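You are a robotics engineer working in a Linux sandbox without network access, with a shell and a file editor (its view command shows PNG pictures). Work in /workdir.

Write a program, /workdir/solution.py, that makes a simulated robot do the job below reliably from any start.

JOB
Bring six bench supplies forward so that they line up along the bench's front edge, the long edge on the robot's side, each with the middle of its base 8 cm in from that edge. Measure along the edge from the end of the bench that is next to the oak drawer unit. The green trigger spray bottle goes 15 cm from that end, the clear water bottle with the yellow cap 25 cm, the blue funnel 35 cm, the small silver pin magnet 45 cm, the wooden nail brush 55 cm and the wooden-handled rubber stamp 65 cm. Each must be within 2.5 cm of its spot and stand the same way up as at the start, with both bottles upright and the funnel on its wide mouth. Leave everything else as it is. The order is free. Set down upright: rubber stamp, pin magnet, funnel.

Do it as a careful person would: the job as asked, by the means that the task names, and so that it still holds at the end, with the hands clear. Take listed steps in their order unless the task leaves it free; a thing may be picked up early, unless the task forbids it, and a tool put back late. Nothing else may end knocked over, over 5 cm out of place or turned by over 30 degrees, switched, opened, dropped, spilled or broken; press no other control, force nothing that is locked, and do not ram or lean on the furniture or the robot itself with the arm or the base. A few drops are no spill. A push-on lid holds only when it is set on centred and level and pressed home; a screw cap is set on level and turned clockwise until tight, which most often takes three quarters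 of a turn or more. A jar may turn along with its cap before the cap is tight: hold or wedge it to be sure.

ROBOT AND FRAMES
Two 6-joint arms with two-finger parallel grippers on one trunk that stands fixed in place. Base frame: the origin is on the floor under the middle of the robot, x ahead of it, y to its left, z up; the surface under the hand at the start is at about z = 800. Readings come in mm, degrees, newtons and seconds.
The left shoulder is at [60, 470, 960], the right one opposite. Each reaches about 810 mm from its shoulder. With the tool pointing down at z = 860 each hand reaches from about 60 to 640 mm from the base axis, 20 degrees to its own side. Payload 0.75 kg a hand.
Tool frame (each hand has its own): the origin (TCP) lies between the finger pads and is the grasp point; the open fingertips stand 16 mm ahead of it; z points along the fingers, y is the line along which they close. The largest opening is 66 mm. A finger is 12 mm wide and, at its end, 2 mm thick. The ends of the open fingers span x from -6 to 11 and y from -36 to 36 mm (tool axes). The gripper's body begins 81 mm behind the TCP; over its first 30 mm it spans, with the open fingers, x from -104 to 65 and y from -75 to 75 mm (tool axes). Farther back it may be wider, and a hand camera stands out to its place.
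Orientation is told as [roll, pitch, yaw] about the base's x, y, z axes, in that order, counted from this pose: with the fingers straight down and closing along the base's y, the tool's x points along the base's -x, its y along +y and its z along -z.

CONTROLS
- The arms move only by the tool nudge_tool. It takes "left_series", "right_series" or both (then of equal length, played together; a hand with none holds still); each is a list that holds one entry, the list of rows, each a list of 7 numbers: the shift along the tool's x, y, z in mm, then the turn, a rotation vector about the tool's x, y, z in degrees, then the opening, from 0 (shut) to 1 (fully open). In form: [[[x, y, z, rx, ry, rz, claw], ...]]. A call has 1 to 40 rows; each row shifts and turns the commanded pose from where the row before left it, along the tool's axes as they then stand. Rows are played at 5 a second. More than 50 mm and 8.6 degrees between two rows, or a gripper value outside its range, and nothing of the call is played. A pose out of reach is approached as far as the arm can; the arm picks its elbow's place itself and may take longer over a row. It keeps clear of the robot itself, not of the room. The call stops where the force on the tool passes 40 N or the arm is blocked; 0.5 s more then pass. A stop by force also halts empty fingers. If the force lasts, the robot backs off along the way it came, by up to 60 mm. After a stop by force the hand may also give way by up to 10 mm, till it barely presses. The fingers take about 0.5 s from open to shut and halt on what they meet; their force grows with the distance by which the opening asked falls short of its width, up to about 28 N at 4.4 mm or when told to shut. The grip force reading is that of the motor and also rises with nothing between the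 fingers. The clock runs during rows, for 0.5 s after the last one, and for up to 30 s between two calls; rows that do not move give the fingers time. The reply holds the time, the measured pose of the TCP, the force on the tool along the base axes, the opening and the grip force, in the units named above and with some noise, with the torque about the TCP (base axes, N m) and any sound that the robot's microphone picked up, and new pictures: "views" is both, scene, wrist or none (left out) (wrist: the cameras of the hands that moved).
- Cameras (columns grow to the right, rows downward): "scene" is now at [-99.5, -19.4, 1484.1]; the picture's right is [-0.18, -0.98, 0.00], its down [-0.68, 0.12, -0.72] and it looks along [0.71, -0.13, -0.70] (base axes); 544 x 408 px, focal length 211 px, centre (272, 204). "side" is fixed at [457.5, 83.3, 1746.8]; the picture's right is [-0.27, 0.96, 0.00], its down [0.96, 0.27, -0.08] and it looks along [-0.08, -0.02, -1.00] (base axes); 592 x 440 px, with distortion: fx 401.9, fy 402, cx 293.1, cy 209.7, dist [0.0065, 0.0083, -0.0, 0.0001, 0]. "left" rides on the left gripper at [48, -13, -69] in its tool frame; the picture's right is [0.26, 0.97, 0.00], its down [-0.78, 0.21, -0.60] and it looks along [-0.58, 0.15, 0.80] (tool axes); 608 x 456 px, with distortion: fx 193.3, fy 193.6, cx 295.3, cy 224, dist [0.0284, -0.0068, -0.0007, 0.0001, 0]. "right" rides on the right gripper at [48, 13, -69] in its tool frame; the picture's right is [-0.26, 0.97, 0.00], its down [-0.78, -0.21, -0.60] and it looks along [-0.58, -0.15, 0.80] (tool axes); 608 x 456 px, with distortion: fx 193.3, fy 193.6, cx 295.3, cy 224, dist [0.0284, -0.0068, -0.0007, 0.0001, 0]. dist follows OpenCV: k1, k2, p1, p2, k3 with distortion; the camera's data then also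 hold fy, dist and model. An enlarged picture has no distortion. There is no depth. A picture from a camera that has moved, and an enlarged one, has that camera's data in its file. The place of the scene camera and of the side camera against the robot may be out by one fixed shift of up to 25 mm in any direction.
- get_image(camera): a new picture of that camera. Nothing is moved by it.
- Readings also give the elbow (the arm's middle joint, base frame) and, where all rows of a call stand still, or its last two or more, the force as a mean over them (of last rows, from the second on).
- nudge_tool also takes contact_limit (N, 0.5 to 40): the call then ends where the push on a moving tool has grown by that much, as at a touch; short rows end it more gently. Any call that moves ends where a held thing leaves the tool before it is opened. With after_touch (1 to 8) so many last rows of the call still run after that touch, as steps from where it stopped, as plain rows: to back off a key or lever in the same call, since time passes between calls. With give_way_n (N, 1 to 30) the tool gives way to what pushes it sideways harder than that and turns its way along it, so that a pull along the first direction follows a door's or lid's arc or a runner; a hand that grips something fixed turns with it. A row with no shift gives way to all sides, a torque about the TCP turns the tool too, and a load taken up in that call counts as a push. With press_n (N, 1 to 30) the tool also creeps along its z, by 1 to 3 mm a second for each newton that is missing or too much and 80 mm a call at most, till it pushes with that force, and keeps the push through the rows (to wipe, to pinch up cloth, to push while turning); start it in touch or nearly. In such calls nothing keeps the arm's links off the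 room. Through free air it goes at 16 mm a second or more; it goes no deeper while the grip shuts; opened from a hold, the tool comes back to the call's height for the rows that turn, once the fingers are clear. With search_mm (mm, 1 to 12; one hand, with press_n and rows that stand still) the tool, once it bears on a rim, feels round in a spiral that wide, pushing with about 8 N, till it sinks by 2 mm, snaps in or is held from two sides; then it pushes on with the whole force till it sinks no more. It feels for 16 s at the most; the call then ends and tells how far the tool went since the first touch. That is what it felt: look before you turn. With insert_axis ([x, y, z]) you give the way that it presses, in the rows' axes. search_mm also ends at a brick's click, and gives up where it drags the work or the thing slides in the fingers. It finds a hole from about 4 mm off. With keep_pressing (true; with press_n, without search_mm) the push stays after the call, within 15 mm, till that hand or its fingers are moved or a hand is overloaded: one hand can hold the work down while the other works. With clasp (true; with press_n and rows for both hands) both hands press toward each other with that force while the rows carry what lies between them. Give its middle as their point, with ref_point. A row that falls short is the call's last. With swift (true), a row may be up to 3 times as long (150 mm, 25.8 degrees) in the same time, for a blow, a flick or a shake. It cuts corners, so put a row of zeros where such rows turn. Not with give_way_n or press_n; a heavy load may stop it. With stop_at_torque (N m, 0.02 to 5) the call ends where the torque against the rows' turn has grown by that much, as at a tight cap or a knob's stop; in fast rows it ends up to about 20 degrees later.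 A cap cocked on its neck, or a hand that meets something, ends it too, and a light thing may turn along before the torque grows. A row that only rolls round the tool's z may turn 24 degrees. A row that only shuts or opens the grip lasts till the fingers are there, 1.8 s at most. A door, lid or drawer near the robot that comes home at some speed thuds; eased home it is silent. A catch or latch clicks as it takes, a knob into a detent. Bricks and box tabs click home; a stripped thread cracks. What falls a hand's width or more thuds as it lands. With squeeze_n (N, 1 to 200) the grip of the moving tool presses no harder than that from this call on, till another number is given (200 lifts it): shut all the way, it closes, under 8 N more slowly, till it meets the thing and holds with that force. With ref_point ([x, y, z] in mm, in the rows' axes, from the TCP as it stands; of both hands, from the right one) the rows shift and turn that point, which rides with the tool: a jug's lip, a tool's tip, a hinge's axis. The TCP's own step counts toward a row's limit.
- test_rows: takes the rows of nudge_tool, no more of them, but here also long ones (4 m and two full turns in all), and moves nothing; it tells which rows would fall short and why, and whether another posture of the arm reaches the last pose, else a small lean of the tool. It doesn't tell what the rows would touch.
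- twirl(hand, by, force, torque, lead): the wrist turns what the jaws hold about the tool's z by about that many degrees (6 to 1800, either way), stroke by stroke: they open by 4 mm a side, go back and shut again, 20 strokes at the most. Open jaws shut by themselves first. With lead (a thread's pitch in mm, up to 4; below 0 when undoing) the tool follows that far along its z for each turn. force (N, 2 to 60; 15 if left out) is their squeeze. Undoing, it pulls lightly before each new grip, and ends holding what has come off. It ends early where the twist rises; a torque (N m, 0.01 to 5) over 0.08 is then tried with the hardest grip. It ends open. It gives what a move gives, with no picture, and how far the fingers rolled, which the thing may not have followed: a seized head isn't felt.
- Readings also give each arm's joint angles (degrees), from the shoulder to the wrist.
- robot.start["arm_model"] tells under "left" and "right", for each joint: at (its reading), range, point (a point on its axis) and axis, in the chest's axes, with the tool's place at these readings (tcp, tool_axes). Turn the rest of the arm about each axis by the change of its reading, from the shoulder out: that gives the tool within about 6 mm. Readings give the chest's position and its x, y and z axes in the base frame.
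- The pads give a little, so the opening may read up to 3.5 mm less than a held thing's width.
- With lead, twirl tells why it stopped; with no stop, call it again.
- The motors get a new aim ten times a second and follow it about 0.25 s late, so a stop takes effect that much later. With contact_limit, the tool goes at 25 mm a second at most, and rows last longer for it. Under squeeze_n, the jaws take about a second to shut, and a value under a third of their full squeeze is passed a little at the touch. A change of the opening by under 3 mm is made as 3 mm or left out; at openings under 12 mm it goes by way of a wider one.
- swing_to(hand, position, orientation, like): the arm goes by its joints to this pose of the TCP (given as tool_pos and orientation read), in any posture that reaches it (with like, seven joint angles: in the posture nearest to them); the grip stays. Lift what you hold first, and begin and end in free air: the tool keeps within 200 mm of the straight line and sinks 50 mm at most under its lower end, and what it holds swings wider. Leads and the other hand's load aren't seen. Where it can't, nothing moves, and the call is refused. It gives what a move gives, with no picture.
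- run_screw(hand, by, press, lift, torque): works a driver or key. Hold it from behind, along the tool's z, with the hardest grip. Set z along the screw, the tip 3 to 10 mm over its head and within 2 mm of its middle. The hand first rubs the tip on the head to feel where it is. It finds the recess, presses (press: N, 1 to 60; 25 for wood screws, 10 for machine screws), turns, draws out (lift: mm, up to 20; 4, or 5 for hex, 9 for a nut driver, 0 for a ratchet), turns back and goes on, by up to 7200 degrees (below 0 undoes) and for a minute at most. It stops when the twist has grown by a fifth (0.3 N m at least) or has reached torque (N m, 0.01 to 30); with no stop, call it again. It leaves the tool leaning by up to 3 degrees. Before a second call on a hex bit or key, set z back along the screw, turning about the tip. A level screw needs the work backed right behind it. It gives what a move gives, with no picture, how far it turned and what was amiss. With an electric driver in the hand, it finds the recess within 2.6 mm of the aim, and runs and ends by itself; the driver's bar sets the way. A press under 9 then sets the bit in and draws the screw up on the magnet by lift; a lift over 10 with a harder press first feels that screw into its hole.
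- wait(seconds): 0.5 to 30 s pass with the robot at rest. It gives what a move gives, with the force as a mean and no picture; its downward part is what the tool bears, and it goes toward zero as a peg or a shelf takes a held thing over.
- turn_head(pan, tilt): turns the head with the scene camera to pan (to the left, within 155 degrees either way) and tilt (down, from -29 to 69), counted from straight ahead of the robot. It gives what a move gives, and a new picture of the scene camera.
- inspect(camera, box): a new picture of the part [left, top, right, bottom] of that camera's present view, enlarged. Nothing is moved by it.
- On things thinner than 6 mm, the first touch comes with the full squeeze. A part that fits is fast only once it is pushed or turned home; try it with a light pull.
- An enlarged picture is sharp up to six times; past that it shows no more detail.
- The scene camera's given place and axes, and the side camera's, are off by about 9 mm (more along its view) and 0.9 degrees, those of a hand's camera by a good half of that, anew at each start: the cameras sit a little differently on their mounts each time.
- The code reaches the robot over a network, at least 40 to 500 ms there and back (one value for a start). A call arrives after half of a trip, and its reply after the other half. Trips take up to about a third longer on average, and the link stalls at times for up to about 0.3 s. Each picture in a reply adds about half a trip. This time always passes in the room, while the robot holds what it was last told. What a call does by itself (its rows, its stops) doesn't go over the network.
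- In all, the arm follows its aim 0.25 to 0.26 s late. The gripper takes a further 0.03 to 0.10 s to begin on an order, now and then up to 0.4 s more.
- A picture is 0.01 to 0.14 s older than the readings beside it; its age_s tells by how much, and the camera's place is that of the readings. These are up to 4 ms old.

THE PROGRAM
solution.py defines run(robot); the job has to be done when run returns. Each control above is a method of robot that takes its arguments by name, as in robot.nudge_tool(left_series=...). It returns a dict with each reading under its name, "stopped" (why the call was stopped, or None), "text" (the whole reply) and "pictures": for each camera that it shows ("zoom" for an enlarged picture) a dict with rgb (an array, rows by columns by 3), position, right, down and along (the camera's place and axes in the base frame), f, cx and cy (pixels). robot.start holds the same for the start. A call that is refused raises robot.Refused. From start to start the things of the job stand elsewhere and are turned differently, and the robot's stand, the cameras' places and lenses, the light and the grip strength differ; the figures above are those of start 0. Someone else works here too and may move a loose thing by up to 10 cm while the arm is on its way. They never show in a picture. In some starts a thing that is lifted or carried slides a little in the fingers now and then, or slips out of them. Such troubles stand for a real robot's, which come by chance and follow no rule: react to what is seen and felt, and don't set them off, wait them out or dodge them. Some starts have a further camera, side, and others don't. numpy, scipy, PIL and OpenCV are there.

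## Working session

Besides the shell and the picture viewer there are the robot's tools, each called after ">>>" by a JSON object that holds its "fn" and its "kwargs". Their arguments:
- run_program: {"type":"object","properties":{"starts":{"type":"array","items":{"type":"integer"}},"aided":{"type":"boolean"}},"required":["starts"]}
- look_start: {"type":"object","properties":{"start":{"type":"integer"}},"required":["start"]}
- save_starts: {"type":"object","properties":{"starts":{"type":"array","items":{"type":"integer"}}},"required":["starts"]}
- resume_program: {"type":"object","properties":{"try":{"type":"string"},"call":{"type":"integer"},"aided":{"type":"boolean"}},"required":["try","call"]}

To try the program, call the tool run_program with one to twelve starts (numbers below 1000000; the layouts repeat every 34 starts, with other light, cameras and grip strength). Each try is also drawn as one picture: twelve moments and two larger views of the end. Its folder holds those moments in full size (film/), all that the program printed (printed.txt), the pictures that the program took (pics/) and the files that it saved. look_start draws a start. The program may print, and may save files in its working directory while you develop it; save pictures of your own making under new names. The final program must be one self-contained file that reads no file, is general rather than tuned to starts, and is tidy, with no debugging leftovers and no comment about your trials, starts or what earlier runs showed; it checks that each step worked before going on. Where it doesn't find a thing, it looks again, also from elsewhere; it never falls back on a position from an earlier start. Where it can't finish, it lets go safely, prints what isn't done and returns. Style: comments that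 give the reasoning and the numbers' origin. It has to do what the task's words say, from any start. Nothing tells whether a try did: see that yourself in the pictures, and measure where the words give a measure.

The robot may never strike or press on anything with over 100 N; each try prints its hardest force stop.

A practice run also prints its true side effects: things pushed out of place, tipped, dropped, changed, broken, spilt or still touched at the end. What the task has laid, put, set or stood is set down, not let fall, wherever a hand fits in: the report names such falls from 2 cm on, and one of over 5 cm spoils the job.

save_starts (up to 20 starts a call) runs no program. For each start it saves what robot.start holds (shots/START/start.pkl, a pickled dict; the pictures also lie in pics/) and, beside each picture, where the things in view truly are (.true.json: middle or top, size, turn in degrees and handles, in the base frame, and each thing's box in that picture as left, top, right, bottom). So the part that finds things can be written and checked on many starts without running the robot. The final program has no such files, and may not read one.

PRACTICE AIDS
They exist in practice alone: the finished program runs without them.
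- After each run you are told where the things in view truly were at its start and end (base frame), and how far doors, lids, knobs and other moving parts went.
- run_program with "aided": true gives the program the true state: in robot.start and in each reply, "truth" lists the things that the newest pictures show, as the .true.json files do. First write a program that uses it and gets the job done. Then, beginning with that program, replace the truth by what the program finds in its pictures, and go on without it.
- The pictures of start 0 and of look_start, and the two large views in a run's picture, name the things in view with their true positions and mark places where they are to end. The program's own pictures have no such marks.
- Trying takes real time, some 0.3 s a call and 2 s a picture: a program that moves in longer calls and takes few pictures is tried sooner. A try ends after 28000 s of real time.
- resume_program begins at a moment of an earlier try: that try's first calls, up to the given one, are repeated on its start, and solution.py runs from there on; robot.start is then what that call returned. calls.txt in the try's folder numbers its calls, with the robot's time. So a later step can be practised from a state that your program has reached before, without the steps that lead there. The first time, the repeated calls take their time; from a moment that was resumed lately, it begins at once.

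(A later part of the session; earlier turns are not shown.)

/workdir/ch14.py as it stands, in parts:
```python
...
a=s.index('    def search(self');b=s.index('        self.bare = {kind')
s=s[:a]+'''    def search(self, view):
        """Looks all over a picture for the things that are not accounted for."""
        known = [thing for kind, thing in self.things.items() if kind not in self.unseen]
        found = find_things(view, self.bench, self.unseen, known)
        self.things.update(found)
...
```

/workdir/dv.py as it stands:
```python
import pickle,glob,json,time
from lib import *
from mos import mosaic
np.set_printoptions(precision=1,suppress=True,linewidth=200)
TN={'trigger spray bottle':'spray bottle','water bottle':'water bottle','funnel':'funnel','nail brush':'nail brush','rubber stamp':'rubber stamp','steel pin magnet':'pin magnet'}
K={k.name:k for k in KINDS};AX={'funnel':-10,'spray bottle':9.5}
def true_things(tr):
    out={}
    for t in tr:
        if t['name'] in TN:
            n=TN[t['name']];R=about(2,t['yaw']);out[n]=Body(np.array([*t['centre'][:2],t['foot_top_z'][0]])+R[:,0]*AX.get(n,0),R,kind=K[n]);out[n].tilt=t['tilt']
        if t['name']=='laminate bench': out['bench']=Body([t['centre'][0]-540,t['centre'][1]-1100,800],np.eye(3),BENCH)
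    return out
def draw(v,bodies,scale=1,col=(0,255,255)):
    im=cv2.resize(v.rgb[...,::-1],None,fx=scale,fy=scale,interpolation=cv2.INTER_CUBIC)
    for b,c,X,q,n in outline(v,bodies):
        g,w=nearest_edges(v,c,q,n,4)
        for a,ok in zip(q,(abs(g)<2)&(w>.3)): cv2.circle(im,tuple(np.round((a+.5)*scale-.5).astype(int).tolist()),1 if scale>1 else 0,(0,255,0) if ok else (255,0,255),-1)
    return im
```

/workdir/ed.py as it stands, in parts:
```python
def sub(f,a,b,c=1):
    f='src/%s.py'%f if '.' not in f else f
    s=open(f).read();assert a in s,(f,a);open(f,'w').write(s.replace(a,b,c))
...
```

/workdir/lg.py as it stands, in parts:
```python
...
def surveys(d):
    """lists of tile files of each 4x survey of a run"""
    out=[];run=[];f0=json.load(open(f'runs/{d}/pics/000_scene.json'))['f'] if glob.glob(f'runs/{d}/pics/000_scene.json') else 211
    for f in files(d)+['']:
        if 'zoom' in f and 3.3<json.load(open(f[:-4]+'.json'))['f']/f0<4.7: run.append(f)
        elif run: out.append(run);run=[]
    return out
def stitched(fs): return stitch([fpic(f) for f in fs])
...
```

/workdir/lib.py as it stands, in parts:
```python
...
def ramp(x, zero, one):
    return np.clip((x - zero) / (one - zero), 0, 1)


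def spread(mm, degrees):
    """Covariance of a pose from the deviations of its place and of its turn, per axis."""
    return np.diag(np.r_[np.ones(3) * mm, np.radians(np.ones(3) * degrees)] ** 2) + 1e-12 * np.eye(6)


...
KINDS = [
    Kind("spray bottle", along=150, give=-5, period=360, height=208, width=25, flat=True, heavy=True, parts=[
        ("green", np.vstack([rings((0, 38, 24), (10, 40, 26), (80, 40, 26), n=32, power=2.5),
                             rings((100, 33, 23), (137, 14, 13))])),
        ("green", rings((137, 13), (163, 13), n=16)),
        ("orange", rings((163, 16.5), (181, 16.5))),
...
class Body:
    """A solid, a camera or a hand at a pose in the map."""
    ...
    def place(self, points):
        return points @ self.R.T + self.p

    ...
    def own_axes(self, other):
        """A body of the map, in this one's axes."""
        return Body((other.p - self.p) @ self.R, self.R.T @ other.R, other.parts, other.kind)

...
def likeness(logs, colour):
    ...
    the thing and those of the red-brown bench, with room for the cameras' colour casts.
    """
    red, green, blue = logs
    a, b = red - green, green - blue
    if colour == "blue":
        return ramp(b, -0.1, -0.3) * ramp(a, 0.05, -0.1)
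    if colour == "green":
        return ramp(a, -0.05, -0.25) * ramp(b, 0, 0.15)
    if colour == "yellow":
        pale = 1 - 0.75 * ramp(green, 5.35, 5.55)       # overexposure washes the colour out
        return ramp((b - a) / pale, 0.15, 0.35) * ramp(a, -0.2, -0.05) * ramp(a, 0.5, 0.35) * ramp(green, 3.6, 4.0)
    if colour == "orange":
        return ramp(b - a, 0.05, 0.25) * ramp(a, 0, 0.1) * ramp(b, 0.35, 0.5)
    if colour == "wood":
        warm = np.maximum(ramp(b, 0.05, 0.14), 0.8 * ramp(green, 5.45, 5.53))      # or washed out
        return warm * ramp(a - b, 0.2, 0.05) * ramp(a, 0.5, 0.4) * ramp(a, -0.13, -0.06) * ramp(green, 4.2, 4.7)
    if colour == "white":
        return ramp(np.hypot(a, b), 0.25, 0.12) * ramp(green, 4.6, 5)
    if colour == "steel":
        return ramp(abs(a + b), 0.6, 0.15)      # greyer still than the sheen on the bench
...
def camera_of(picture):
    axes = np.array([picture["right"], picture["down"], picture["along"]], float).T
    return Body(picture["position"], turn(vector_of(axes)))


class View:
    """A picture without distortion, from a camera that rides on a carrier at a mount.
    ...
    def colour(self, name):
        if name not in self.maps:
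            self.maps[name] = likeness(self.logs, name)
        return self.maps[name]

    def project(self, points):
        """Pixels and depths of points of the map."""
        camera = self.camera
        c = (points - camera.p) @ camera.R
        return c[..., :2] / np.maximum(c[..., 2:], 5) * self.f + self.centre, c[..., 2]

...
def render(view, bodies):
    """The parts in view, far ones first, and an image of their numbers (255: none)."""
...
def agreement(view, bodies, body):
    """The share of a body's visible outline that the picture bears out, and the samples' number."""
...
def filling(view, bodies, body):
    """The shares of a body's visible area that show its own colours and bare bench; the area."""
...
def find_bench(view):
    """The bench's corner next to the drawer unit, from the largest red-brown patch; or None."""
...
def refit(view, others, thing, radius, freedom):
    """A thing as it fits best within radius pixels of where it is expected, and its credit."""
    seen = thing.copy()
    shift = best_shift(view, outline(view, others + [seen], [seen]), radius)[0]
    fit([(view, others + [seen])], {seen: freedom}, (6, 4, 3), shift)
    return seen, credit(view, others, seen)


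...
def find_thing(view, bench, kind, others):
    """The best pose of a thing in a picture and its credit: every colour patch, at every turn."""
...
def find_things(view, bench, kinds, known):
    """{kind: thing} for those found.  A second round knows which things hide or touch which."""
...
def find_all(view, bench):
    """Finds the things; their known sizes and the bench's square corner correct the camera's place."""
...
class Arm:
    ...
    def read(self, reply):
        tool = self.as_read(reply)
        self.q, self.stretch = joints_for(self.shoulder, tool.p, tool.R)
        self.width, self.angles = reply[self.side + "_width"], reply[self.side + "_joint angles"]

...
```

```bash
cd /workdir && cat > t40.py <<'E'
from lg import *
d=sys.argv[1];S=surveys(d);p=stitched(S[0]);head=camera_of(p);v=View(p,head);b=find_bench(v);th=find_all(v,b)
W=K['water bottle'];ims=[]
for k,xy in ((0,None),(-1,(80,243))):
    v=View(stitched(S[k]),head);th=find_things(v,b,KINDS,[]);others=[t for kk,t in th.items() if kk is not W]
    t=th[W] if xy is None else Body(b.place(np.r_[xy,0.]),np.eye(3),kind=W)
    print('found',find_thing(v,b,W,others)[1])
    s,e=refit(v,[b]+others,t,14,spread([6,6,0],[0,0,10]));print(b.own_axes(s).p,e,agreement(v,others+[s],s),filling(v,others+[s],s))
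    px=v.project(s.points)[0];x0,y0=(px.min(0)-30).astype(int).clip(0);x1,y1=(px.max(0)+30).astype(int)
    c=v.project(s.place(np.array([0,0,217.])))[0].astype(int);print('cap top rgb',v.rgb[c[1]-3:c[1]+4,c[0]-3:c[0]+4].mean((0,1)))
    c=v.project(s.place(np.array([-15,0,205.])))[0].astype(int);print('cap side rgb',v.rgb[c[1]-2:c[1]+3,c[0]-2:c[0]+3].mean((0,1)))
    for im in (v.rgb[...,::-1],draw(v,[s]),cv2.cvtColor((v.colour('yellow')*255).astype(np.uint8),cv2.COLOR_GRAY2BGR)):
        ims.append(cv2.resize(np.ascontiguousarray(im[y0:y1,x0:x1]),(260,480)))
cv2.imwrite('v/a.png',np.hstack(ims))
E
timeout 550 python3 t40.py 031_start8168
```

```text
found 0.8883106322226199
[278.8 339.8  -0. ] 0.8862687956860369 (np.float64(0.8862687956860369), 289) (np.float64(0.9706795802809718), np.float64(0.0), np.float64(2022.0))
cap top rgb [254.7 251.2 189.4]
cap side rgb [252.4 242.8 143.2]
found 0.42973074836804853
[ 79.7 243.2  -0. ] 0.4333215138643355 (np.float64(0.6856843097488745), 332) (np.float64(0.415977416796248), np.float64(0.0006504071849498473), np.float64(3115.0))
cap top rgb [254.9 251.4 241.7]
cap side rgb [253.8 249.  202.6]
```

View /workdir/v/a.png

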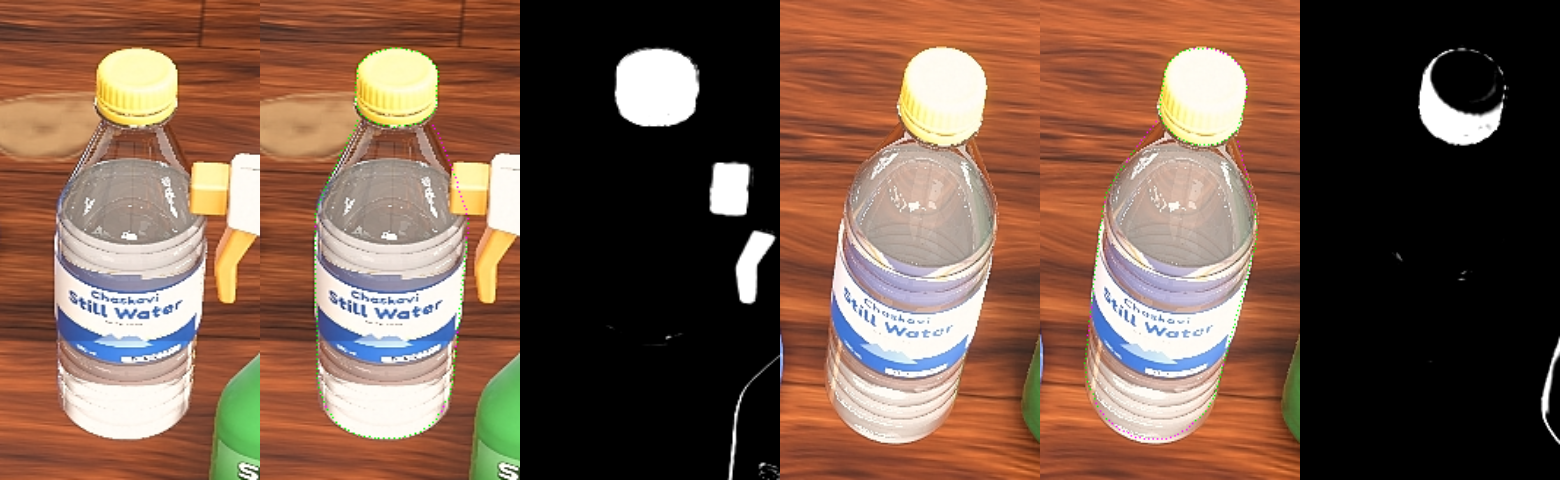

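```bash
cd /workdir; nproc; free -g | head -2; df -h . | tail -1; cat lib.py | head -20; cat build.py; cat ed.py; for r in 027 028 029 030 031 032; do echo $r $(ls -d runs/$r*/pics 2>/dev/null | wc -l); done; diff <(cat src/p0.py src/p1.py src/p2.py src/p3.py src/p4.py) solution.py | head
```

```text
2
               total        used        free      shared  buff/cache   available
Mem:               3           0           3           0           0           3
/dev/vda        252G  8.4G   73G  11% /
"""Line up six bench supplies along the front edge of the bench.

The head camera maps the bench: outlines of simple solid models are fitted to enlarged
pictures.  The same fit, in a hand's own camera, tells where that hand truly is, which the
joint readings give only to some degrees.  A planner chooses the order, the hand and the lean of
each grip.  Every step is checked, and after every move the bench is mapped anew.

Units are mm, degrees and N.  Rotation vectors inside fits are in radians.
"""
import collections
import contextlib
import itertools

import cv2
import numpy as np
from scipy.linalg import block_diag
from scipy.spatial import ConvexHull, cKDTree
from scipy.spatial.transform import Rotation

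TOP = 800.0                     # the bench top; the map takes it as exact
import sys,glob
s=''.join(open(f).read() for f in sorted(glob.glob('src/p[0-9].py')))
open('lib.py','w').write(s)
if len(sys.argv)>1: open('solution.py','w').write(s+(open('src/dev.py').read() if sys.argv[1]=='dev' else ''))
def sub(f,a,b,c=1):
    f='src/%s.py'%f if '.' not in f else f
    s=open(f).read();assert a in s,(f,a);open(f,'w').write(s.replace(a,b,c))
def between(f,a,b,new):
    f='src/%s.py'%f if '.' not in f else f
    s=open(f).read();i=s.index(a);j=s.index(b,i);open(f,'w').write(s[:i]+new+s[j:])
027 8
028 12
029 9
030 12
031 12
032 12
```

```bash
cd /workdir && cp -r src src_030 && cp solution.py solution_030.py && cat > t41.py <<'E'
# credit of the water bottle (true place; best look-alike) in first and last surveys, old and new rule
from lg import *
import lib
cv2.setNumThreads(1)
W=K['water bottle'];old=lib.likeness
def new(logs,colour):
    x=old(logs,colour)
    return np.maximum(x,0.5*ramp(logs[2],5.3,5.45)*ramp(logs[1],5.5,5.55)) if colour=='yellow' else x
oldfill=lib.filling
def newfill(view,bodies,body):
    drawn, labels = render(view, bodies)
    own, bare, area = 0.0, 0.0, 1.0
    for number, (_, owner, colour, _, pixels, _) in enumerate(drawn):
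        if owner is body and colour not in (None, "clear"):
            (x0, y0), (x1, y1) = np.maximum([pixels.min(0), pixels.max(0) + 1], 0).astype(int)
            box = np.s_[y0:y1, x0:x1]
            mask = labels[box] == number
            like=view.colour(colour)[box]
            if colour=='yellow': like=np.maximum(like,0.5*ramp(view.logs[1][box],5.5,5.55))
            own += like[mask].sum()
            bare += view.colour("bench")[box][mask].sum()
            area += mask.sum()
    return own / area, bare / area, area
for d in sys.argv[1:]:
    d=d.split('/')[-1];S=surveys(d);p=stitched(S[0]);head=camera_of(p);v=View(p,head);b=find_bench(v);th0=find_all(v,b);out=[]
    for k in (0,-1):
        p=stitched(S[k]);v=View(p,head);th=th0 if k==0 else find_things(v,b,KINDS,[]);others=[t for kk,t in th.items() if kk is not W]
        for lk,fl in ((old,oldfill),(new,oldfill),(old,newfill)):
            lib.likeness,lib.filling=lk,fl;v=View(p,head)
            t,e=find_thing(v,b,W,others);f=find_thing(v,b,W,others+[t])[1] if t else 0
            out.append('%.2f/%.2f'%(e,f)+(' %d,%d'%tuple(b.own_axes(t).p[:2]) if t and k and lk is not old else ''))
        lib.likeness,lib.filling=old,oldfill;out.append('|')
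    print(d,' '.join(out),flush=True)
E
export OMP_NUM_THREADS=1 OPENBLAS_NUM_THREADS=1
(python3 t41.py runs/031* runs/030_start71[45]* > o41a.txt 2>&1 &) ; timeout 560 python3 t41.py runs/032* runs/030_start71[67]* > o41b.txt 2>&1; sleep 5; cat o41a.txt o41b.txt
```

```text
031_start8161 0.83/0.11 0.83/0.11 0.83/0.11 | 0.43/0.12 0.53/0.12 81,245 0.50/0.12 |
031_start8162 0.86/0.06 0.86/0.04 0.86/0.06 | 0.67/0.13 0.68/0.13 81,257 0.67/0.13 |
031_start8163 0.88/0.11 0.88/0.11 0.88/0.11 | 0.73/0.19 0.74/0.19 78,247 0.73/0.19 |
031_start8164 0.84/0.03 0.84/0.03 0.84/0.03 | 0.71/0.13 0.71/0.13 75,245 0.71/0.13 |
031_start8167 0.85/0.09 0.85/0.09 0.85/0.09 | 0.77/0.16 0.77/0.16 72,249 0.77/0.16 |
031_start8168 0.89/0.08 0.89/0.08 0.89/0.08 | 0.43/0.15 0.73/0.15 79,243 0.68/0.15 |
031_start8169 0.88/0.07 0.88/0.08 0.88/0.07 | 0.80/0.10 0.80/0.10 83,248 0.80/0.10 |
031_start8170 0.85/0.09 0.85/0.09 0.85/0.09 | 0.78/0.12 0.78/0.12 79,246 0.78/0.12 |
031_start8171 0.89/0.18 0.89/0.19 0.89/0.18 | 0.85/0.22 0.85/0.20 80,245 0.85/0.22 |
031_start8172 0.69/0.15 0.70/0.15 0.70/0.15 | 0.41/0.15 0.45/0.15 75,250 0.45/0.15 |
031_start8173 0.90/0.06 0.90/0.06 0.90/0.06 | 0.75/0.11 0.75/0.11 82,248 0.75/0.11 |
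031_start8174 0.84/0.19 0.84/0.19 0.84/0.19 | 0.79/0.17 0.79/0.17 80,250 0.79/0.17 |
030_start7140 0.86/0.11 0.86/0.11 0.86/0.11 | 0.67/0.11 0.67/0.11 83,247 0.67/0.11 |
030_start7145 0.89/0.12 0.89/0.12 0.89/0.12 | 0.82/0.13 0.82/0.12 82,242 0.82/0.13 |
030_start7146 0.74/0.18 0.74/0.18 0.74/0.18 | 0.29/0.19 0.37/0.19 81,254 0.36/0.19 |
030_start7155 0.86/0.09 0.86/0.09 0.86/0.09 | 0.70/0.20 0.71/0.20 80,245 0.70/0.20 |
030_start7157 0.85/0.11 0.85/0.10 0.85/0.12 | 0.79/0.11 0.79/0.11 81,245 0.79/0.11 |
032_start8176 0.87/0.17 0.87/0.17 0.87/0.17 | 0.75/0.17 0.74/0.17 79,251 0.75/0.17 |
032_start8178 0.88/0.11 0.88/0.12 0.88/0.11 | 0.78/0.12 0.78/0.12 81,246 0.78/0.12 |
032_start8179 0.85/0.13 0.85/0.13 0.85/0.13 | 0.66/0.14 0.66/0.14 80,236 0.66/0.14 |
032_start8180 0.84/0.03 0.84/0.04 0.84/0.03 | 0.69/0.09 0.70/0.09 81,246 0.69/0.10 |
032_start8181 0.88/0.19 0.88/0.19 0.88/0.19 | 0.77/0.19 0.77/0.19 84,250 0.77/0.19 |
032_start8183 0.77/0.19 0.77/0.19 0.77/0.19 | 0.64/0.19 0.65/0.19 80,245 0.64/0.19 |
032_start8187 0.83/0.11 0.83/0.11 0.83/0.11 | 0.74/0.19 0.74/0.19 76,252 0.74/0.19 |
032_start8188 0.86/0.17 0.86/0.16 0.86/0.17 | 0.67/0.17 0.67/0.17 87,241 0.67/0.17 |
032_start8189 0.87/0.21 0.87/0.18 0.87/0.21 | 0.52/0.20 0.68/0.18 85,248 0.65/0.20 |
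032_start8191 0.88/0.14 0.88/0.14 0.88/0.14 | 0.76/0.13 0.76/0.14 81,248 0.76/0.13 |
032_start8192 0.77/0.12 0.77/0.12 0.77/0.12 | 0.83/0.25 0.84/0.21 81,240 0.83/0.25 |
032_start8193 0.83/0.11 0.83/0.11 0.83/0.11 | 0.65/0.16 0.67/0.16 78,252 0.65/0.16 |
030_start7161 0.90/0.14 0.89/0.14 0.90/0.14 | 0.77/0.14 0.77/0.14 87,243 0.77/0.14 |
030_start7162 0.89/0.18 0.89/0.15 0.89/0.18 | 0.69/0.19 0.69/0.18 77,245 0.69/0.19 |
030_start7164 0.85/0.07 0.85/0.07 0.85/0.07 | 0.27/0.15 0.49/0.15 86,249 0.44/0.15 |
030_start7165 0.89/0.05 0.89/0.05 0.89/0.06 | 0.82/0.18 0.82/0.18 79,246 0.82/0.18 |
030_start7166 0.86/0.19 0.86/0.17 0.86/0.19 | 0.73/0.19 0.73/0.19 81,249 0.73/0.19 |
030_start7170 0.86/0.08 0.88/0.08 0.86/0.09 | 0.77/0.13 0.77/0.13 81,247 0.77/0.13 |
030_start7171 0.83/0.11 0.83/0.11 0.83/0.11 | 0.60/0.14 0.62/0.14 82,247 0.60/0.14 |
```

```bash
cd /workdir && cat > t42.py <<'E'
from lg import *
W=K['water bottle'];rows=[]
for d,xy in (('031_start8161',(81,245)),('031_start8172',(75,250)),('030_start7146',(81,254)),('030_start7164',(86,249))):
    S=surveys(d);p=stitched(S[0]);head=camera_of(p);v=View(p,head);b=find_bench(v);th=find_all(v,b);ims=[]
    v=View(stitched(S[-1]),head);th=find_things(v,b,KINDS,[]);others=[t for kk,t in th.items() if kk is not W]
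    t=Body(b.place(np.r_[xy,0.]),np.eye(3),kind=W)
    s,e=refit(v,[b]+others,t,14,spread([6,6,0],[0,0,10]));print(d,b.own_axes(s).p,e,agreement(v,others+[s],s),filling(v,others+[s],s))
    px=v.project(s.points)[0];x0,y0=(px.min(0)-30).astype(int).clip(0);x1,y1=(px.max(0)+30).astype(int)
    for nm,q in (('cap top',(0,0,217.)),('cap side',(-15,0,205.)),('water',(0,0,140.)),('foot',(-30,0,15.)),('bench',(-60,0,0.))):
        c=v.project(s.place(np.array(q)))[0].astype(int);print('  ',nm,v.rgb[c[1]-3:c[1]+4,c[0]-3:c[0]+4].mean((0,1)),end='')
    print()
    g=lambda c:cv2.cvtColor((v.colour(c)*255).astype(np.uint8),cv2.COLOR_GRAY2BGR)
    for im in (v.rgb[...,::-1],draw(v,[s]),g('yellow'),g('clear')):
        ims.append(cv2.resize(np.ascontiguousarray(im[y0:y1,x0:x1]),(200,380)))
    rows.append(np.hstack(ims))
cv2.imwrite('v/a.png',np.vstack([np.hstack(rows[:2]),np.hstack(rows[2:])]))
E
timeout 550 python3 t42.py; cat runs/031_start8161/printed.txt runs/031_start8172/printed.txt runs/030_start7146/printed.txt runs/030_start7164/printed.txt
```

```text
031_start8161 [ 81.  245.5   0. ] 0.42848547365715095 (np.float64(0.54685548431433), 346) (np.float64(0.4917721280553708), np.float64(0.00170278802915471), np.float64(3007.0))
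   cap top [225.9 239.2 242.8]   cap side [224.5 235.1 213.7]   water [169.2 159.  155.5]   foot [163.5 164.4 166.9]   bench [125.4  66.8  46.9]
031_start8172 [ 75.5 250.3   0. ] 0.4101923641676455 (np.float64(0.6942467561552041), 281) (np.float64(0.39542260048813527), np.float64(0.0016976373375026397), np.float64(2007.0))
   cap top [246.9 236.3 220.1]   cap side [244.2 225.8 165.7]   water [185.1 159.3 145.7]   foot [209.9 192.5 182.3]   bench [147.3  70.2  41.7]
030_start7146 [ 81.4 254.2  -0. ] 0.29841544467986714 (np.float64(0.5960634817656009), 311) (np.float64(0.35032186487580996), np.float64(0.0015028629138196777), np.float64(2315.0))
   cap top [239.1 237.  233.6]   cap side [232.  222.4 183.5]   water [156.  130.3 115.9]   foot [200.7 188.8 180. ]   bench [142.8  71.1  47. ]
030_start7164 [ 86.8 249.8   0. ] 0.27576791835589487 (np.float64(0.5742991665704564), 331) (np.float64(0.34009082235196225), np.float64(0.0030149027648139737), np.float64(2873.0))
   cap top [238.7 242.4 240.6]   cap side [235.4 230.5 205.8]   water [194.2 168.1 159.1]   foot [210.  199.6 197.3]   bench [149.9  74.6  48.8]
```

View /workdir/v/a.png

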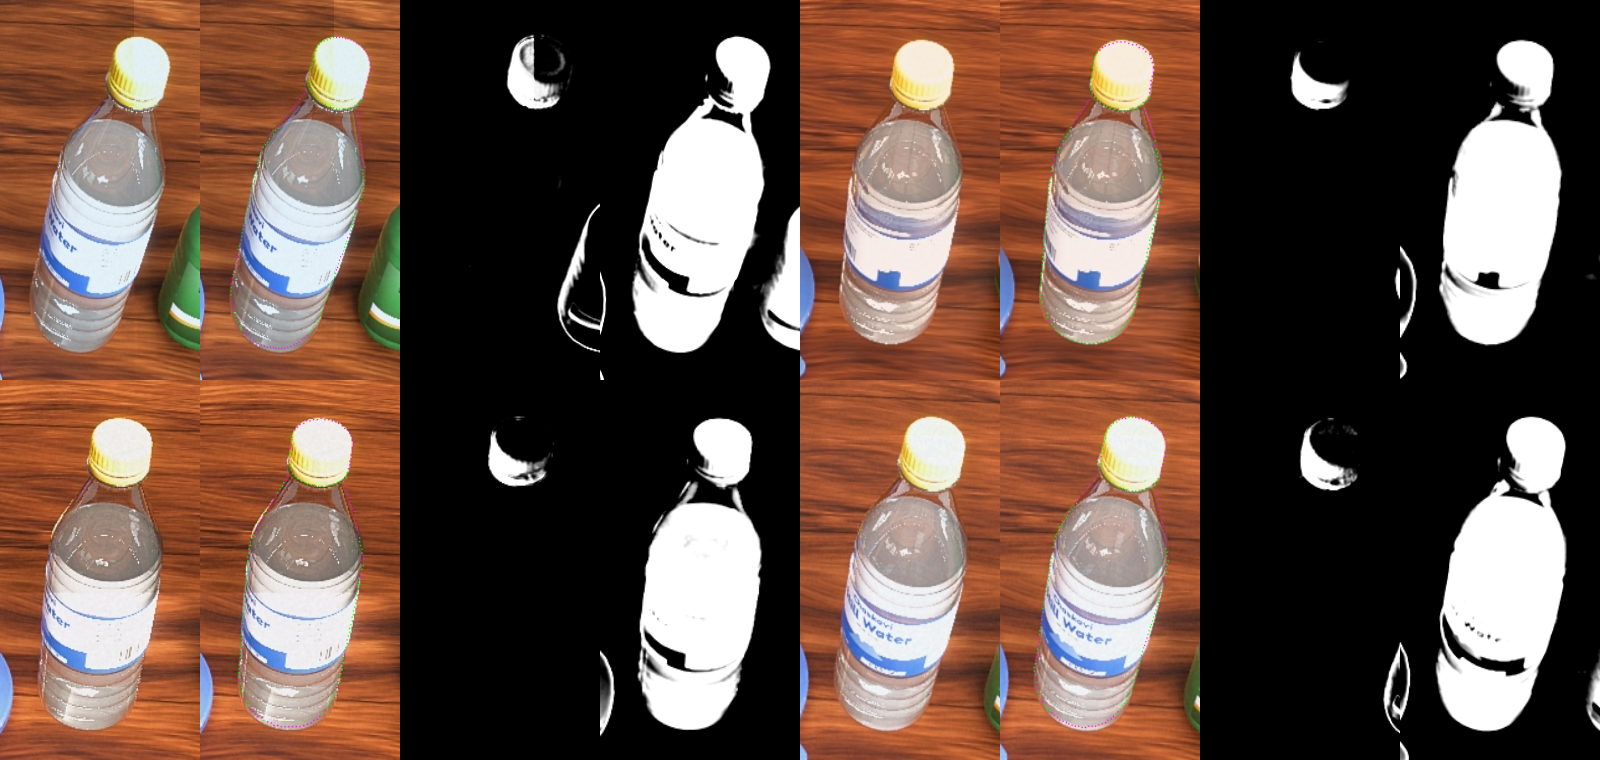

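```bash
cd /workdir && python3 - <<'E'
s=open('t41.py').read()
s=s.replace("0.5*ramp(logs[2],5.3,5.45)*ramp(logs[1],5.5,5.55)","0.5*ramp(logs[1],5.36,5.46)*ramp(logs[0]-logs[1],0.2,0.1)")
s=s.replace("((old,oldfill),(new,oldfill),(old,newfill))","((old,oldfill),(new,oldfill))").replace("if t and k and lk is not old","if t")
open('t41.py','w').write(s)
E
export OMP_NUM_THREADS=1 OPENBLAS_NUM_THREADS=1
(python3 t41.py runs/031* runs/030_start71[45]* > o41a.txt 2>&1 &) ; timeout 560 python3 t41.py runs/032* runs/030_start71[67]* > o41b.txt 2>&1; sleep 5; cat o41a.txt o41b.txt
```

```text
031_start8161 0.83/0.11 278,340 0.83/0.11 278,340 | 0.43/0.12 81,245 0.66/0.12 81,245 |
031_start8162 0.86/0.06 273,399 0.86/0.07 273,399 | 0.67/0.13 81,257 0.67/0.13 81,257 |
031_start8163 0.88/0.11 278,339 0.88/0.11 278,339 | 0.73/0.19 78,247 0.75/0.18 78,247 |
031_start8164 0.84/0.03 279,341 0.84/0.08 279,341 | 0.71/0.13 75,245 0.71/0.13 75,245 |
031_start8167 0.85/0.09 279,340 0.85/0.10 279,340 | 0.77/0.16 72,249 0.79/0.16 72,249 |
031_start8168 0.89/0.08 278,339 0.89/0.08 278,339 | 0.43/0.15 79,243 0.73/0.15 79,243 |
031_start8169 0.88/0.07 279,339 0.88/0.09 279,339 | 0.80/0.10 83,248 0.80/0.09 83,248 |
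031_start8170 0.85/0.09 164,299 0.85/0.10 164,299 | 0.78/0.12 79,246 0.78/0.14 79,246 |
031_start8171 0.89/0.18 280,340 0.89/0.20 280,340 | 0.85/0.22 80,245 0.85/0.25 80,245 |
031_start8172 0.69/0.15 233,347 0.86/0.14 233,347 | 0.41/0.15 75,250 0.77/0.18 76,249 |
031_start8173 0.90/0.06 222,297 0.90/0.09 222,297 | 0.75/0.11 82,248 0.75/0.11 82,248 |
031_start8174 0.84/0.19 195,289 0.84/0.18 195,289 | 0.79/0.17 80,250 0.79/0.17 80,250 |
030_start7140 0.86/0.11 279,341 0.86/0.11 279,341 | 0.67/0.11 83,247 0.67/0.11 83,247 |
030_start7145 0.89/0.12 281,340 0.89/0.13 281,340 | 0.82/0.13 82,242 0.82/0.14 82,242 |
030_start7146 0.74/0.18 306,347 0.77/0.14 306,348 | 0.29/0.19 81,254 0.70/0.15 81,254 |
030_start7155 0.86/0.09 276,339 0.86/0.09 276,339 | 0.70/0.20 80,245 0.71/0.18 80,245 |
030_start7157 0.85/0.11 350,311 0.85/0.11 350,311 | 0.79/0.11 81,245 0.79/0.11 81,245 |
032_start8176 0.87/0.17 280,341 0.87/0.17 280,341 | 0.75/0.17 79,251 0.74/0.18 79,251 |
032_start8178 0.88/0.11 278,339 0.88/0.11 278,339 | 0.78/0.12 81,246 0.79/0.12 81,246 |
032_start8179 0.85/0.13 279,340 0.85/0.14 279,340 | 0.66/0.14 80,236 0.66/0.14 80,236 |
032_start8180 0.84/0.03 280,341 0.84/0.06 280,341 | 0.69/0.09 81,246 0.70/0.10 81,246 |
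032_start8181 0.88/0.19 296,334 0.88/0.19 296,334 | 0.77/0.19 84,250 0.77/0.19 84,250 |
032_start8183 0.77/0.19 280,341 0.77/0.20 280,341 | 0.64/0.19 80,245 0.66/0.19 80,245 |
032_start8187 0.83/0.11 336,285 0.83/0.10 336,285 | 0.74/0.19 76,252 0.75/0.19 76,252 |
032_start8188 0.86/0.17 278,340 0.86/0.16 278,340 | 0.67/0.17 87,241 0.67/0.17 87,241 |
032_start8189 0.87/0.21 280,341 0.87/0.19 280,341 | 0.52/0.20 85,248 0.67/0.19 85,248 |
032_start8191 0.88/0.14 281,341 0.88/0.14 281,341 | 0.76/0.13 81,248 0.76/0.14 81,248 |
032_start8192 0.77/0.12 279,340 0.77/0.12 279,340 | 0.83/0.25 81,240 0.83/0.21 81,240 |
032_start8193 0.83/0.11 278,340 0.83/0.12 278,340 | 0.65/0.16 78,252 0.69/0.17 78,252 |
030_start7161 0.90/0.14 295,334 0.90/0.14 295,334 | 0.77/0.14 87,243 0.78/0.13 87,243 |
030_start7162 0.89/0.18 278,340 0.89/0.16 278,340 | 0.69/0.19 77,245 0.69/0.17 77,245 |
030_start7164 0.85/0.07 277,339 0.85/0.10 277,339 | 0.27/0.15 86,249 0.66/0.15 86,249 |
030_start7165 0.89/0.05 280,340 0.89/0.07 280,340 | 0.82/0.18 79,246 0.82/0.17 79,246 |
030_start7166 0.86/0.19 279,340 0.86/0.18 279,340 | 0.73/0.19 81,249 0.73/0.19 81,249 |
030_start7170 0.86/0.08 274,283 0.88/0.10 274,283 | 0.77/0.13 81,247 0.77/0.13 81,247 |
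030_start7171 0.83/0.11 278,341 0.83/0.11 278,341 | 0.60/0.14 82,247 0.63/0.14 82,247 |
```

```bash
cd /workdir && grep -l 'colour == "yellow"' src/*.py && python3 - <<'E'
from ed import *
import glob
f=[x for x in glob.glob('src/p?.py') if 'colour == "yellow"' in open(x).read()][0]
sub(f,'''        return ramp((b - a) / pale, 0.15, 0.35) * ramp(a, -0.2, -0.05) * ramp(a, 0.5, 0.35) * ramp(green, 3.6, 4.0)
''','''        hue = ramp((b - a) / pale, 0.15, 0.35) * ramp(a, -0.2, -0.05) * ramp(a, 0.5, 0.35) * ramp(green, 3.6, 4.0)
        return np.maximum(hue, 0.5 * ramp(green, 5.36, 5.46) * ramp(a, 0.2, 0.1))       # glare may be yellow or not
''')
E
python3 build.py dev; cat src/dev.py | head -90; sed -n '/^class Arm/,/def timed/p' lib.py
```

```text
src/p1.py


# ================================================================== development hooks
import pickle, time, traceback
_LOG, _TXT, _TRUTH = [], [], {}
_TN = {'trigger spray bottle':'spray bottle','water bottle':'water bottle','funnel':'funnel','nail brush':'nail brush','rubber stamp':'rubber stamp','steel pin magnet':'pin magnet'}
np.set_printoptions(precision=1, suppress=True, linewidth=200)
def _say(*a):
    _TXT.append(' '.join(str(x) for x in a))
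    with open(_OUT, 'a') as f: f.write(_TXT[-1] + '\n')
_OUT = 'dev.txt'
def _slim(r):
    r = dict(r); r.pop('arm_model', None)
    if r.get('pictures'):
        r['pictures'] = {k: dict(p, rgb=None) for k, p in r['pictures'].items()}
    return r
class _Spy:
    def __init__(s, robot): s.robot, s.start, s.Refused = robot, robot.start, robot.Refused; _LOG.append(('start', {}, _slim(robot.start))); s.t = 0
    def __getattr__(s, name):
        def call(**kw):
            r = getattr(s.robot, name)(**kw); _LOG.append((name, kw, _slim(r))); s.t = r.get('time', s.t)
            for t in r.get('truth') or []: _TRUTH[_TN.get(t['name'], t['name'])] = t
            if r.get('stopped') or 'out of reach' in r['text'] or 'sound' in r['text']: _say('!! call', len(_LOG) - 1, r.get('stopped'), [l for l in r['text'].split('\n') if 'reach' in l or 'sound' in l])
            return r
        return call
def _wrap(cls, name, after=None, before=None):
    f = getattr(cls, name)
    def g(self, *a, **k):
        st = before(self, *a, **k) if before else None
        try: out = f(self, *a, **k)
        except Trouble as e: _say('   TROUBLE in', name, e); raise
        if after: after(self, st, out, *a, **k)
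        return out
    setattr(cls, name, g)
def _true(name):
    t, b = _TRUTH.get(name), _TRUTH.get('laminate bench')
    if t and b: return np.array(t['centre'][:2]) + about(2, t['yaw'])[:2, 0] * {'funnel': -10, 'spray bottle': 9.5}.get(name, 0) - np.array(b['centre'][:2]) + [540, 1100]
def _surveyed(job, st, out, *a):
    txt = []
    for k in KINDS:
        t = job.things.get(k)
        if t is None: txt.append(k.name[:5] + ' MISSING'); continue
        l = job.bench.own_axes(t).p[:2]; tr = _true(k.name)
        txt.append('%s %s%s' % (k.name[:5], l.round().astype(int), '' if tr is None else ' e%s' % (l - tr).round().astype(int)))
    _say('survey@%d' % (len(_LOG) - 1), ' '.join(txt), 'clutter', len(job.clutter))
def _looked(job, st, view, arm, target=None, first=False):
    d = arm.tool.offset_from(st[0]); T = target or None
    bs = job.bodies(); sh = [agreement(view, bs, b) for b in bs]
    _say('  look@%d' % (len(_LOG) - 1), arm.side[0], 'd', d[:3], np.degrees(d[3:]), 'agree', ' '.join('%.1f' % s if n > 10 else '-' for s, n in sh),
         ('target d%s cr%.2f' % ((T.p - st[1])[:2], credit(view, job.bodies(T), T))) if T else '',
         ('held d%s lean%.1f z%.1f w%.1f true %s' % (arm.held.p - st[1], arm.tool.carry(arm.held).lean, arm.tool.carry(arm.held).p[2] - TOP, arm.width, _held(job, arm))) if arm.held else '')
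    _VIEWS.append((len(_LOG) - 1, view.carrier.p, view.carrier.R, arm.mount.p, arm.mount.R, arm.width, [(b.kind and b.kind.name, b.p, b.R) for b in bs], arm.held and (arm.held.kind.name, arm.held.p, arm.held.R), arm.q))
def _held(job, arm):
    n = arm.held.kind.name; t = _TRUTH.get(n)
    if t and _true(n) is not None: return 'e%s z%.1f lean%s' % (job.bench.own_axes(arm.tool.carry(arm.held)).p[:2] - _true(n), t['foot_top_z'][0] - TOP, t['tilt'])
_VIEWS = []
_wrap(Job, 'survey', _surveyed)
_wrap(Job, 'look', _looked, lambda job, arm, target=None, first=False: (arm.tool, (target or arm.held or ORIGIN).p.copy()))
_wrap(Job, 'carry_out', None, lambda job, m: _say('MOVE@%d t%.0f' % (len(_LOG) - 1, job.robot.t), m.thing.kind.name, m.arm.side, m.grip, '->', m.way_over[-1], 'cost %.1f' % m.cost))
_wrap(Job, 'take', lambda job, st, out, m: _say('  gripped w', m.arm.width, 'miss', m.arm.tool.p - m.arm.pose[:3]))
_wrap(Job, 'set_down', lambda job, st, out, arm: _say('  down@%d' % (len(_LOG) - 1), 'z %.1f' % (arm.tool.carry(arm.held).points[:, 2].min() - TOP), 'calls', len(_LOG) - st), lambda job, arm: len(_LOG))
_wrap(Arm, 'find_mount', lambda arm, st, out: _say('mount', arm.side, arm.mount.offset_from(st) * [1, 1, 1, 57, 57, 57]), lambda arm: arm.mount.copy())
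_wrap(Arm, 'settle', lambda arm, st, out, w: _say('     settle %.1f: %.1f -> %.1f in %d' % (w, st[0], arm.miss(), len(_LOG) - st[1])) if len(_LOG) > st[1] else None, lambda arm, w: (arm.miss(), len(_LOG)))
_DRIVES = []
_wrap(Arm, 'drive', lambda arm, st, out, path, learn=True: out and _DRIVES.append((len(_LOG) - 1, arm.side, st, path, arm.q, joints_for(arm.shoulder, arm.command.p, arm.command.R)[0], arm.sense.copy(), arm.held and arm.held.kind.name, learn)), lambda arm, *a, **k: arm.q)
_run = run
def run(robot):
    import resource
    try: resource.setrlimit(resource.RLIMIT_DATA, (1500 << 20,) * 2)
    except Exception as e: _say('no limit', e)
    spy = _Spy(robot); t0 = time.time()
    try: _run(spy)
    except Exception: _say(traceback.format_exc()); print(traceback.format_exc()[-400:])
    finally:
        _say('END t', spy.t, 'calls', len(_LOG), 'real %.0f' % (time.time() - t0), 'rss', resource.getrusage(0).ru_maxrss >> 10)
        pickle.dump((_LOG, _VIEWS), open('log.pkl', 'wb')); pickle.dump(_DRIVES, open('drives.pkl', 'wb'))
class Arm:
    """Moves one hand to poses of the map, in spite of soft joints and misread poses."""

    def __init__(self, robot, side):
        self.robot, self.side, self.outward = robot, side, 1 if side == "left" else -1
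        self.shoulder = np.array([60.0, 470.0 * self.outward, 960.0])
        self.misreading = Misreading(self.shoulder)
        self.read(robot.start)
        self.sense, self.more_lag = np.full(6, BACKWARD), np.zeros((3, 6))
        self.command = self.as_read(robot.start)        # a guess till anchor() is called
        self.opening = FULL_OPENING
        # Up to this reach of the wrist, raising a bottle by the shoulder reads as less than 40 N.
        self.lifts_to = 520.0
        self.pose = np.r_[self.as_read(robot.start).p, 0, 0]
        self.mount = self.as_read(robot.start).own_axes(camera_of(robot.start["pictures"][side]))
        # Out here the arm hides nothing from the head, and its camera faces the wall.
        self.rest = np.array([430, 440 * self.outward, 1180, -8 * self.outward, 58.0])
        self.held = None        # the thing in the fingers, in the tool's axes
        self.gripped = None     # the same as the fingers closed on it, and as far as it has slid since

    def as_read(self, reply):
        R = Rotation.from_euler("xyz", reply[self.side + "_orientation"], degrees=True).as_matrix()
        return Body(reply[self.side + "_tool_pos"], R * [-1, 1, -1])

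    def read(self, reply):
        tool = self.as_read(reply)
        self.q, self.stretch = joints_for(self.shoulder, tool.p, tool.R)
        self.width, self.angles = reply[self.side + "_width"], reply[self.side + "_joint angles"]

    def anchor(self):
        """Commands the present pose outright; rows only change the command, and stops upset it."""
        self.sense[:], self.more_lag[:] = STILL, 0
        command = Body(*chain(self.shoulder, self.q - self.lag(self.q))[:2])
        angles = Rotation.from_matrix(command.R * [-1, 1, -1]).as_euler("xyz", degrees=True)
        with contextlib.suppress(self.robot.Refused):       # the old command then still holds
            self.read(self.robot.swing_to(hand=self.side, position=command.p.tolist(), orientation=angles.tolist(),
                                          like=[float(angle) for angle in self.angles]))
            self.command = command

    @property
    def tool(self):
        """Where the tool is believed to be."""
        p, R = chain(self.shoulder, self.q)[:2]
        shift, twist = self.misreading.error(self.q)
        return Body(p + shift, twist @ R)

    def true_pose(self):
        tool = self.tool
        heading = np.degrees(np.arctan2(-tool.R[0, 1], tool.R[1, 1]))
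        tilt = np.degrees(np.arctan2(about(2, heading)[:, 0] @ tool.R[:, 2], -tool.R[2, 2]))
        return np.r_[tool.p, self.pose[3] + wrap(heading - self.pose[3]), tilt]

    def joints(self, poses, rounds=3):
        """The readings at which the tool truly has these poses, and the wrist's stretch."""
        p, R = poses[..., :3], axes_of(poses)
        q, stretch = joints_for(self.shoulder, p, R)
        for _ in range(rounds):
            shift, twist = self.misreading.error(q)
            q, stretch = joints_for(self.shoulder, p - shift, flip(twist) @ R)
        return q, stretch

    def reaches(self, poses):
        return reach_of(self.joints(poses, 1)[0])

    def play(self, rows, views="none", **options):
        """Plays rows of shifts and turns, 40 to a call; raises Stopped if they are cut short."""
        for first in range(0, len(rows), 40):
            series = [[*map(float, row), self.opening / FULL_OPENING] for row in rows[first:first + 40]]
            reply = self.robot.nudge_tool(**{self.side + "_series": [series]}, views=views, **options)
            self.read(reply)
            if reply["stopped"] or "out of reach" in reply["text"]:
                self.command = self.as_read(reply)      # the robot goes on from about there
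                why = (reply["stopped"] or "a pose is out of reach").split(";")[0]
                raise Stopped(f"the {self.side} arm did not finish its move ({why})")
        return reply

    @property
    def laden(self):
        return self.held is not None and self.held.kind.heavy

    def lag(self, q):
        """Reading less command of each joint, in degrees, after it has turned as self.sense tells.

        Friction stops a joint short and the weight pulls it down, the shoulder the more the
        farther the arm reaches out.  The numbers are this arm's usual ones, backward and forward;
        a joint that is to stand still is commanded halfway between.
        """
        reach, load = reach_of(q) / 500, float(self.laden)
        backward = np.array([0.15, (2.3 + 0.8 * load) * reach, 0.9 + 0.3 * load, 0.1, 0.35, 0.15])
        forward = np.array([-0.1, (0.8 + 0.9 * load) * reach - 0.95, -0.15 + 0.3 * load, -0.1, -0.15, -0.15])
        return (np.array([backward, forward, (backward + forward) / 2]) + self.more_lag)[self.sense, np.arange(6)]

    def spare_shoulder(self, path):
        """The same heights without raising the shoulder, where that takes the hand only a little farther out.

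        Far out, a shoulder that bears a bottle sticks, and its effort reads as a push on the tool
        that stops the robot.  With the forearm about level, the elbow's lever is its length.
        """
        spared = np.maximum.accumulate(np.maximum(path[:, 1], self.q[1])) - path[:, 1]
        reach = reach_of(self.q)
        if not self.laden or reach < self.lifts_to or spared.max() > 4:      # 4 degrees are 13 mm
            return path
        R = chain(self.shoulder, path)[1]
        wrist = chain(self.shoulder, path + np.outer(spared, [0, 1, -reach / FORE, 0, 0, 0]))[2][:, 3]
        return joints_for(self.shoulder, wrist + HAND * R[..., 2], R)[0]

    def drive(self, path, learn=True):
        """Runs through joint readings, one a row, with each joint's command ahead by its lag.

        Returns False if friction has stopped the arm: when it is nearly straight, the joints have
        so little lever along it that their friction alone can read as the robot's limit of 40 N.
        """
        self.more_lag *= np.exp(-abs(path[-1] - self.q).max() / 30)    # it was learned for this posture
        path = self.spare_shoulder(path)
        self.sense[1] = STILL       # only the shoulder has friction enough to stand safely within it
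        rows = []
        for before, q in zip([self.q, *path], path):
            self.sense = np.where(abs(q - before) > 0.01, np.where(q > before, FORWARD, BACKWARD), self.sense)
            command = Body(*chain(self.shoulder, q - self.lag(q))[:2])
            step, self.command = self.command.own_axes(command), command
            twist = vector_of(step.R)       # a row may take 50 mm and 8.6 degrees
            n = 1 + int(max(np.linalg.norm(step.p) / 48, np.degrees(np.linalg.norm(twist)) / 8.3))
            rows += [[*(step.p @ turn(twist * k / n) / n), *np.degrees(twist / n)] for k in range(n)]
        try:
            self.play(rows + [np.zeros(6)])
        except Stopped as stop:
            if self.stretch < STRETCHED or "force" not in str(stop):
                raise
            if self.laden:
                self.lifts_to = min(self.lifts_to, reach_of(self.q) - 10)
            return False
        if learn:
            self.more_lag[self.sense, np.arange(6)] += self.q - path[-1]
            self.more_lag = self.more_lag.clip(-2, 2)
        return True

    def timed(self, poses, pace):
```

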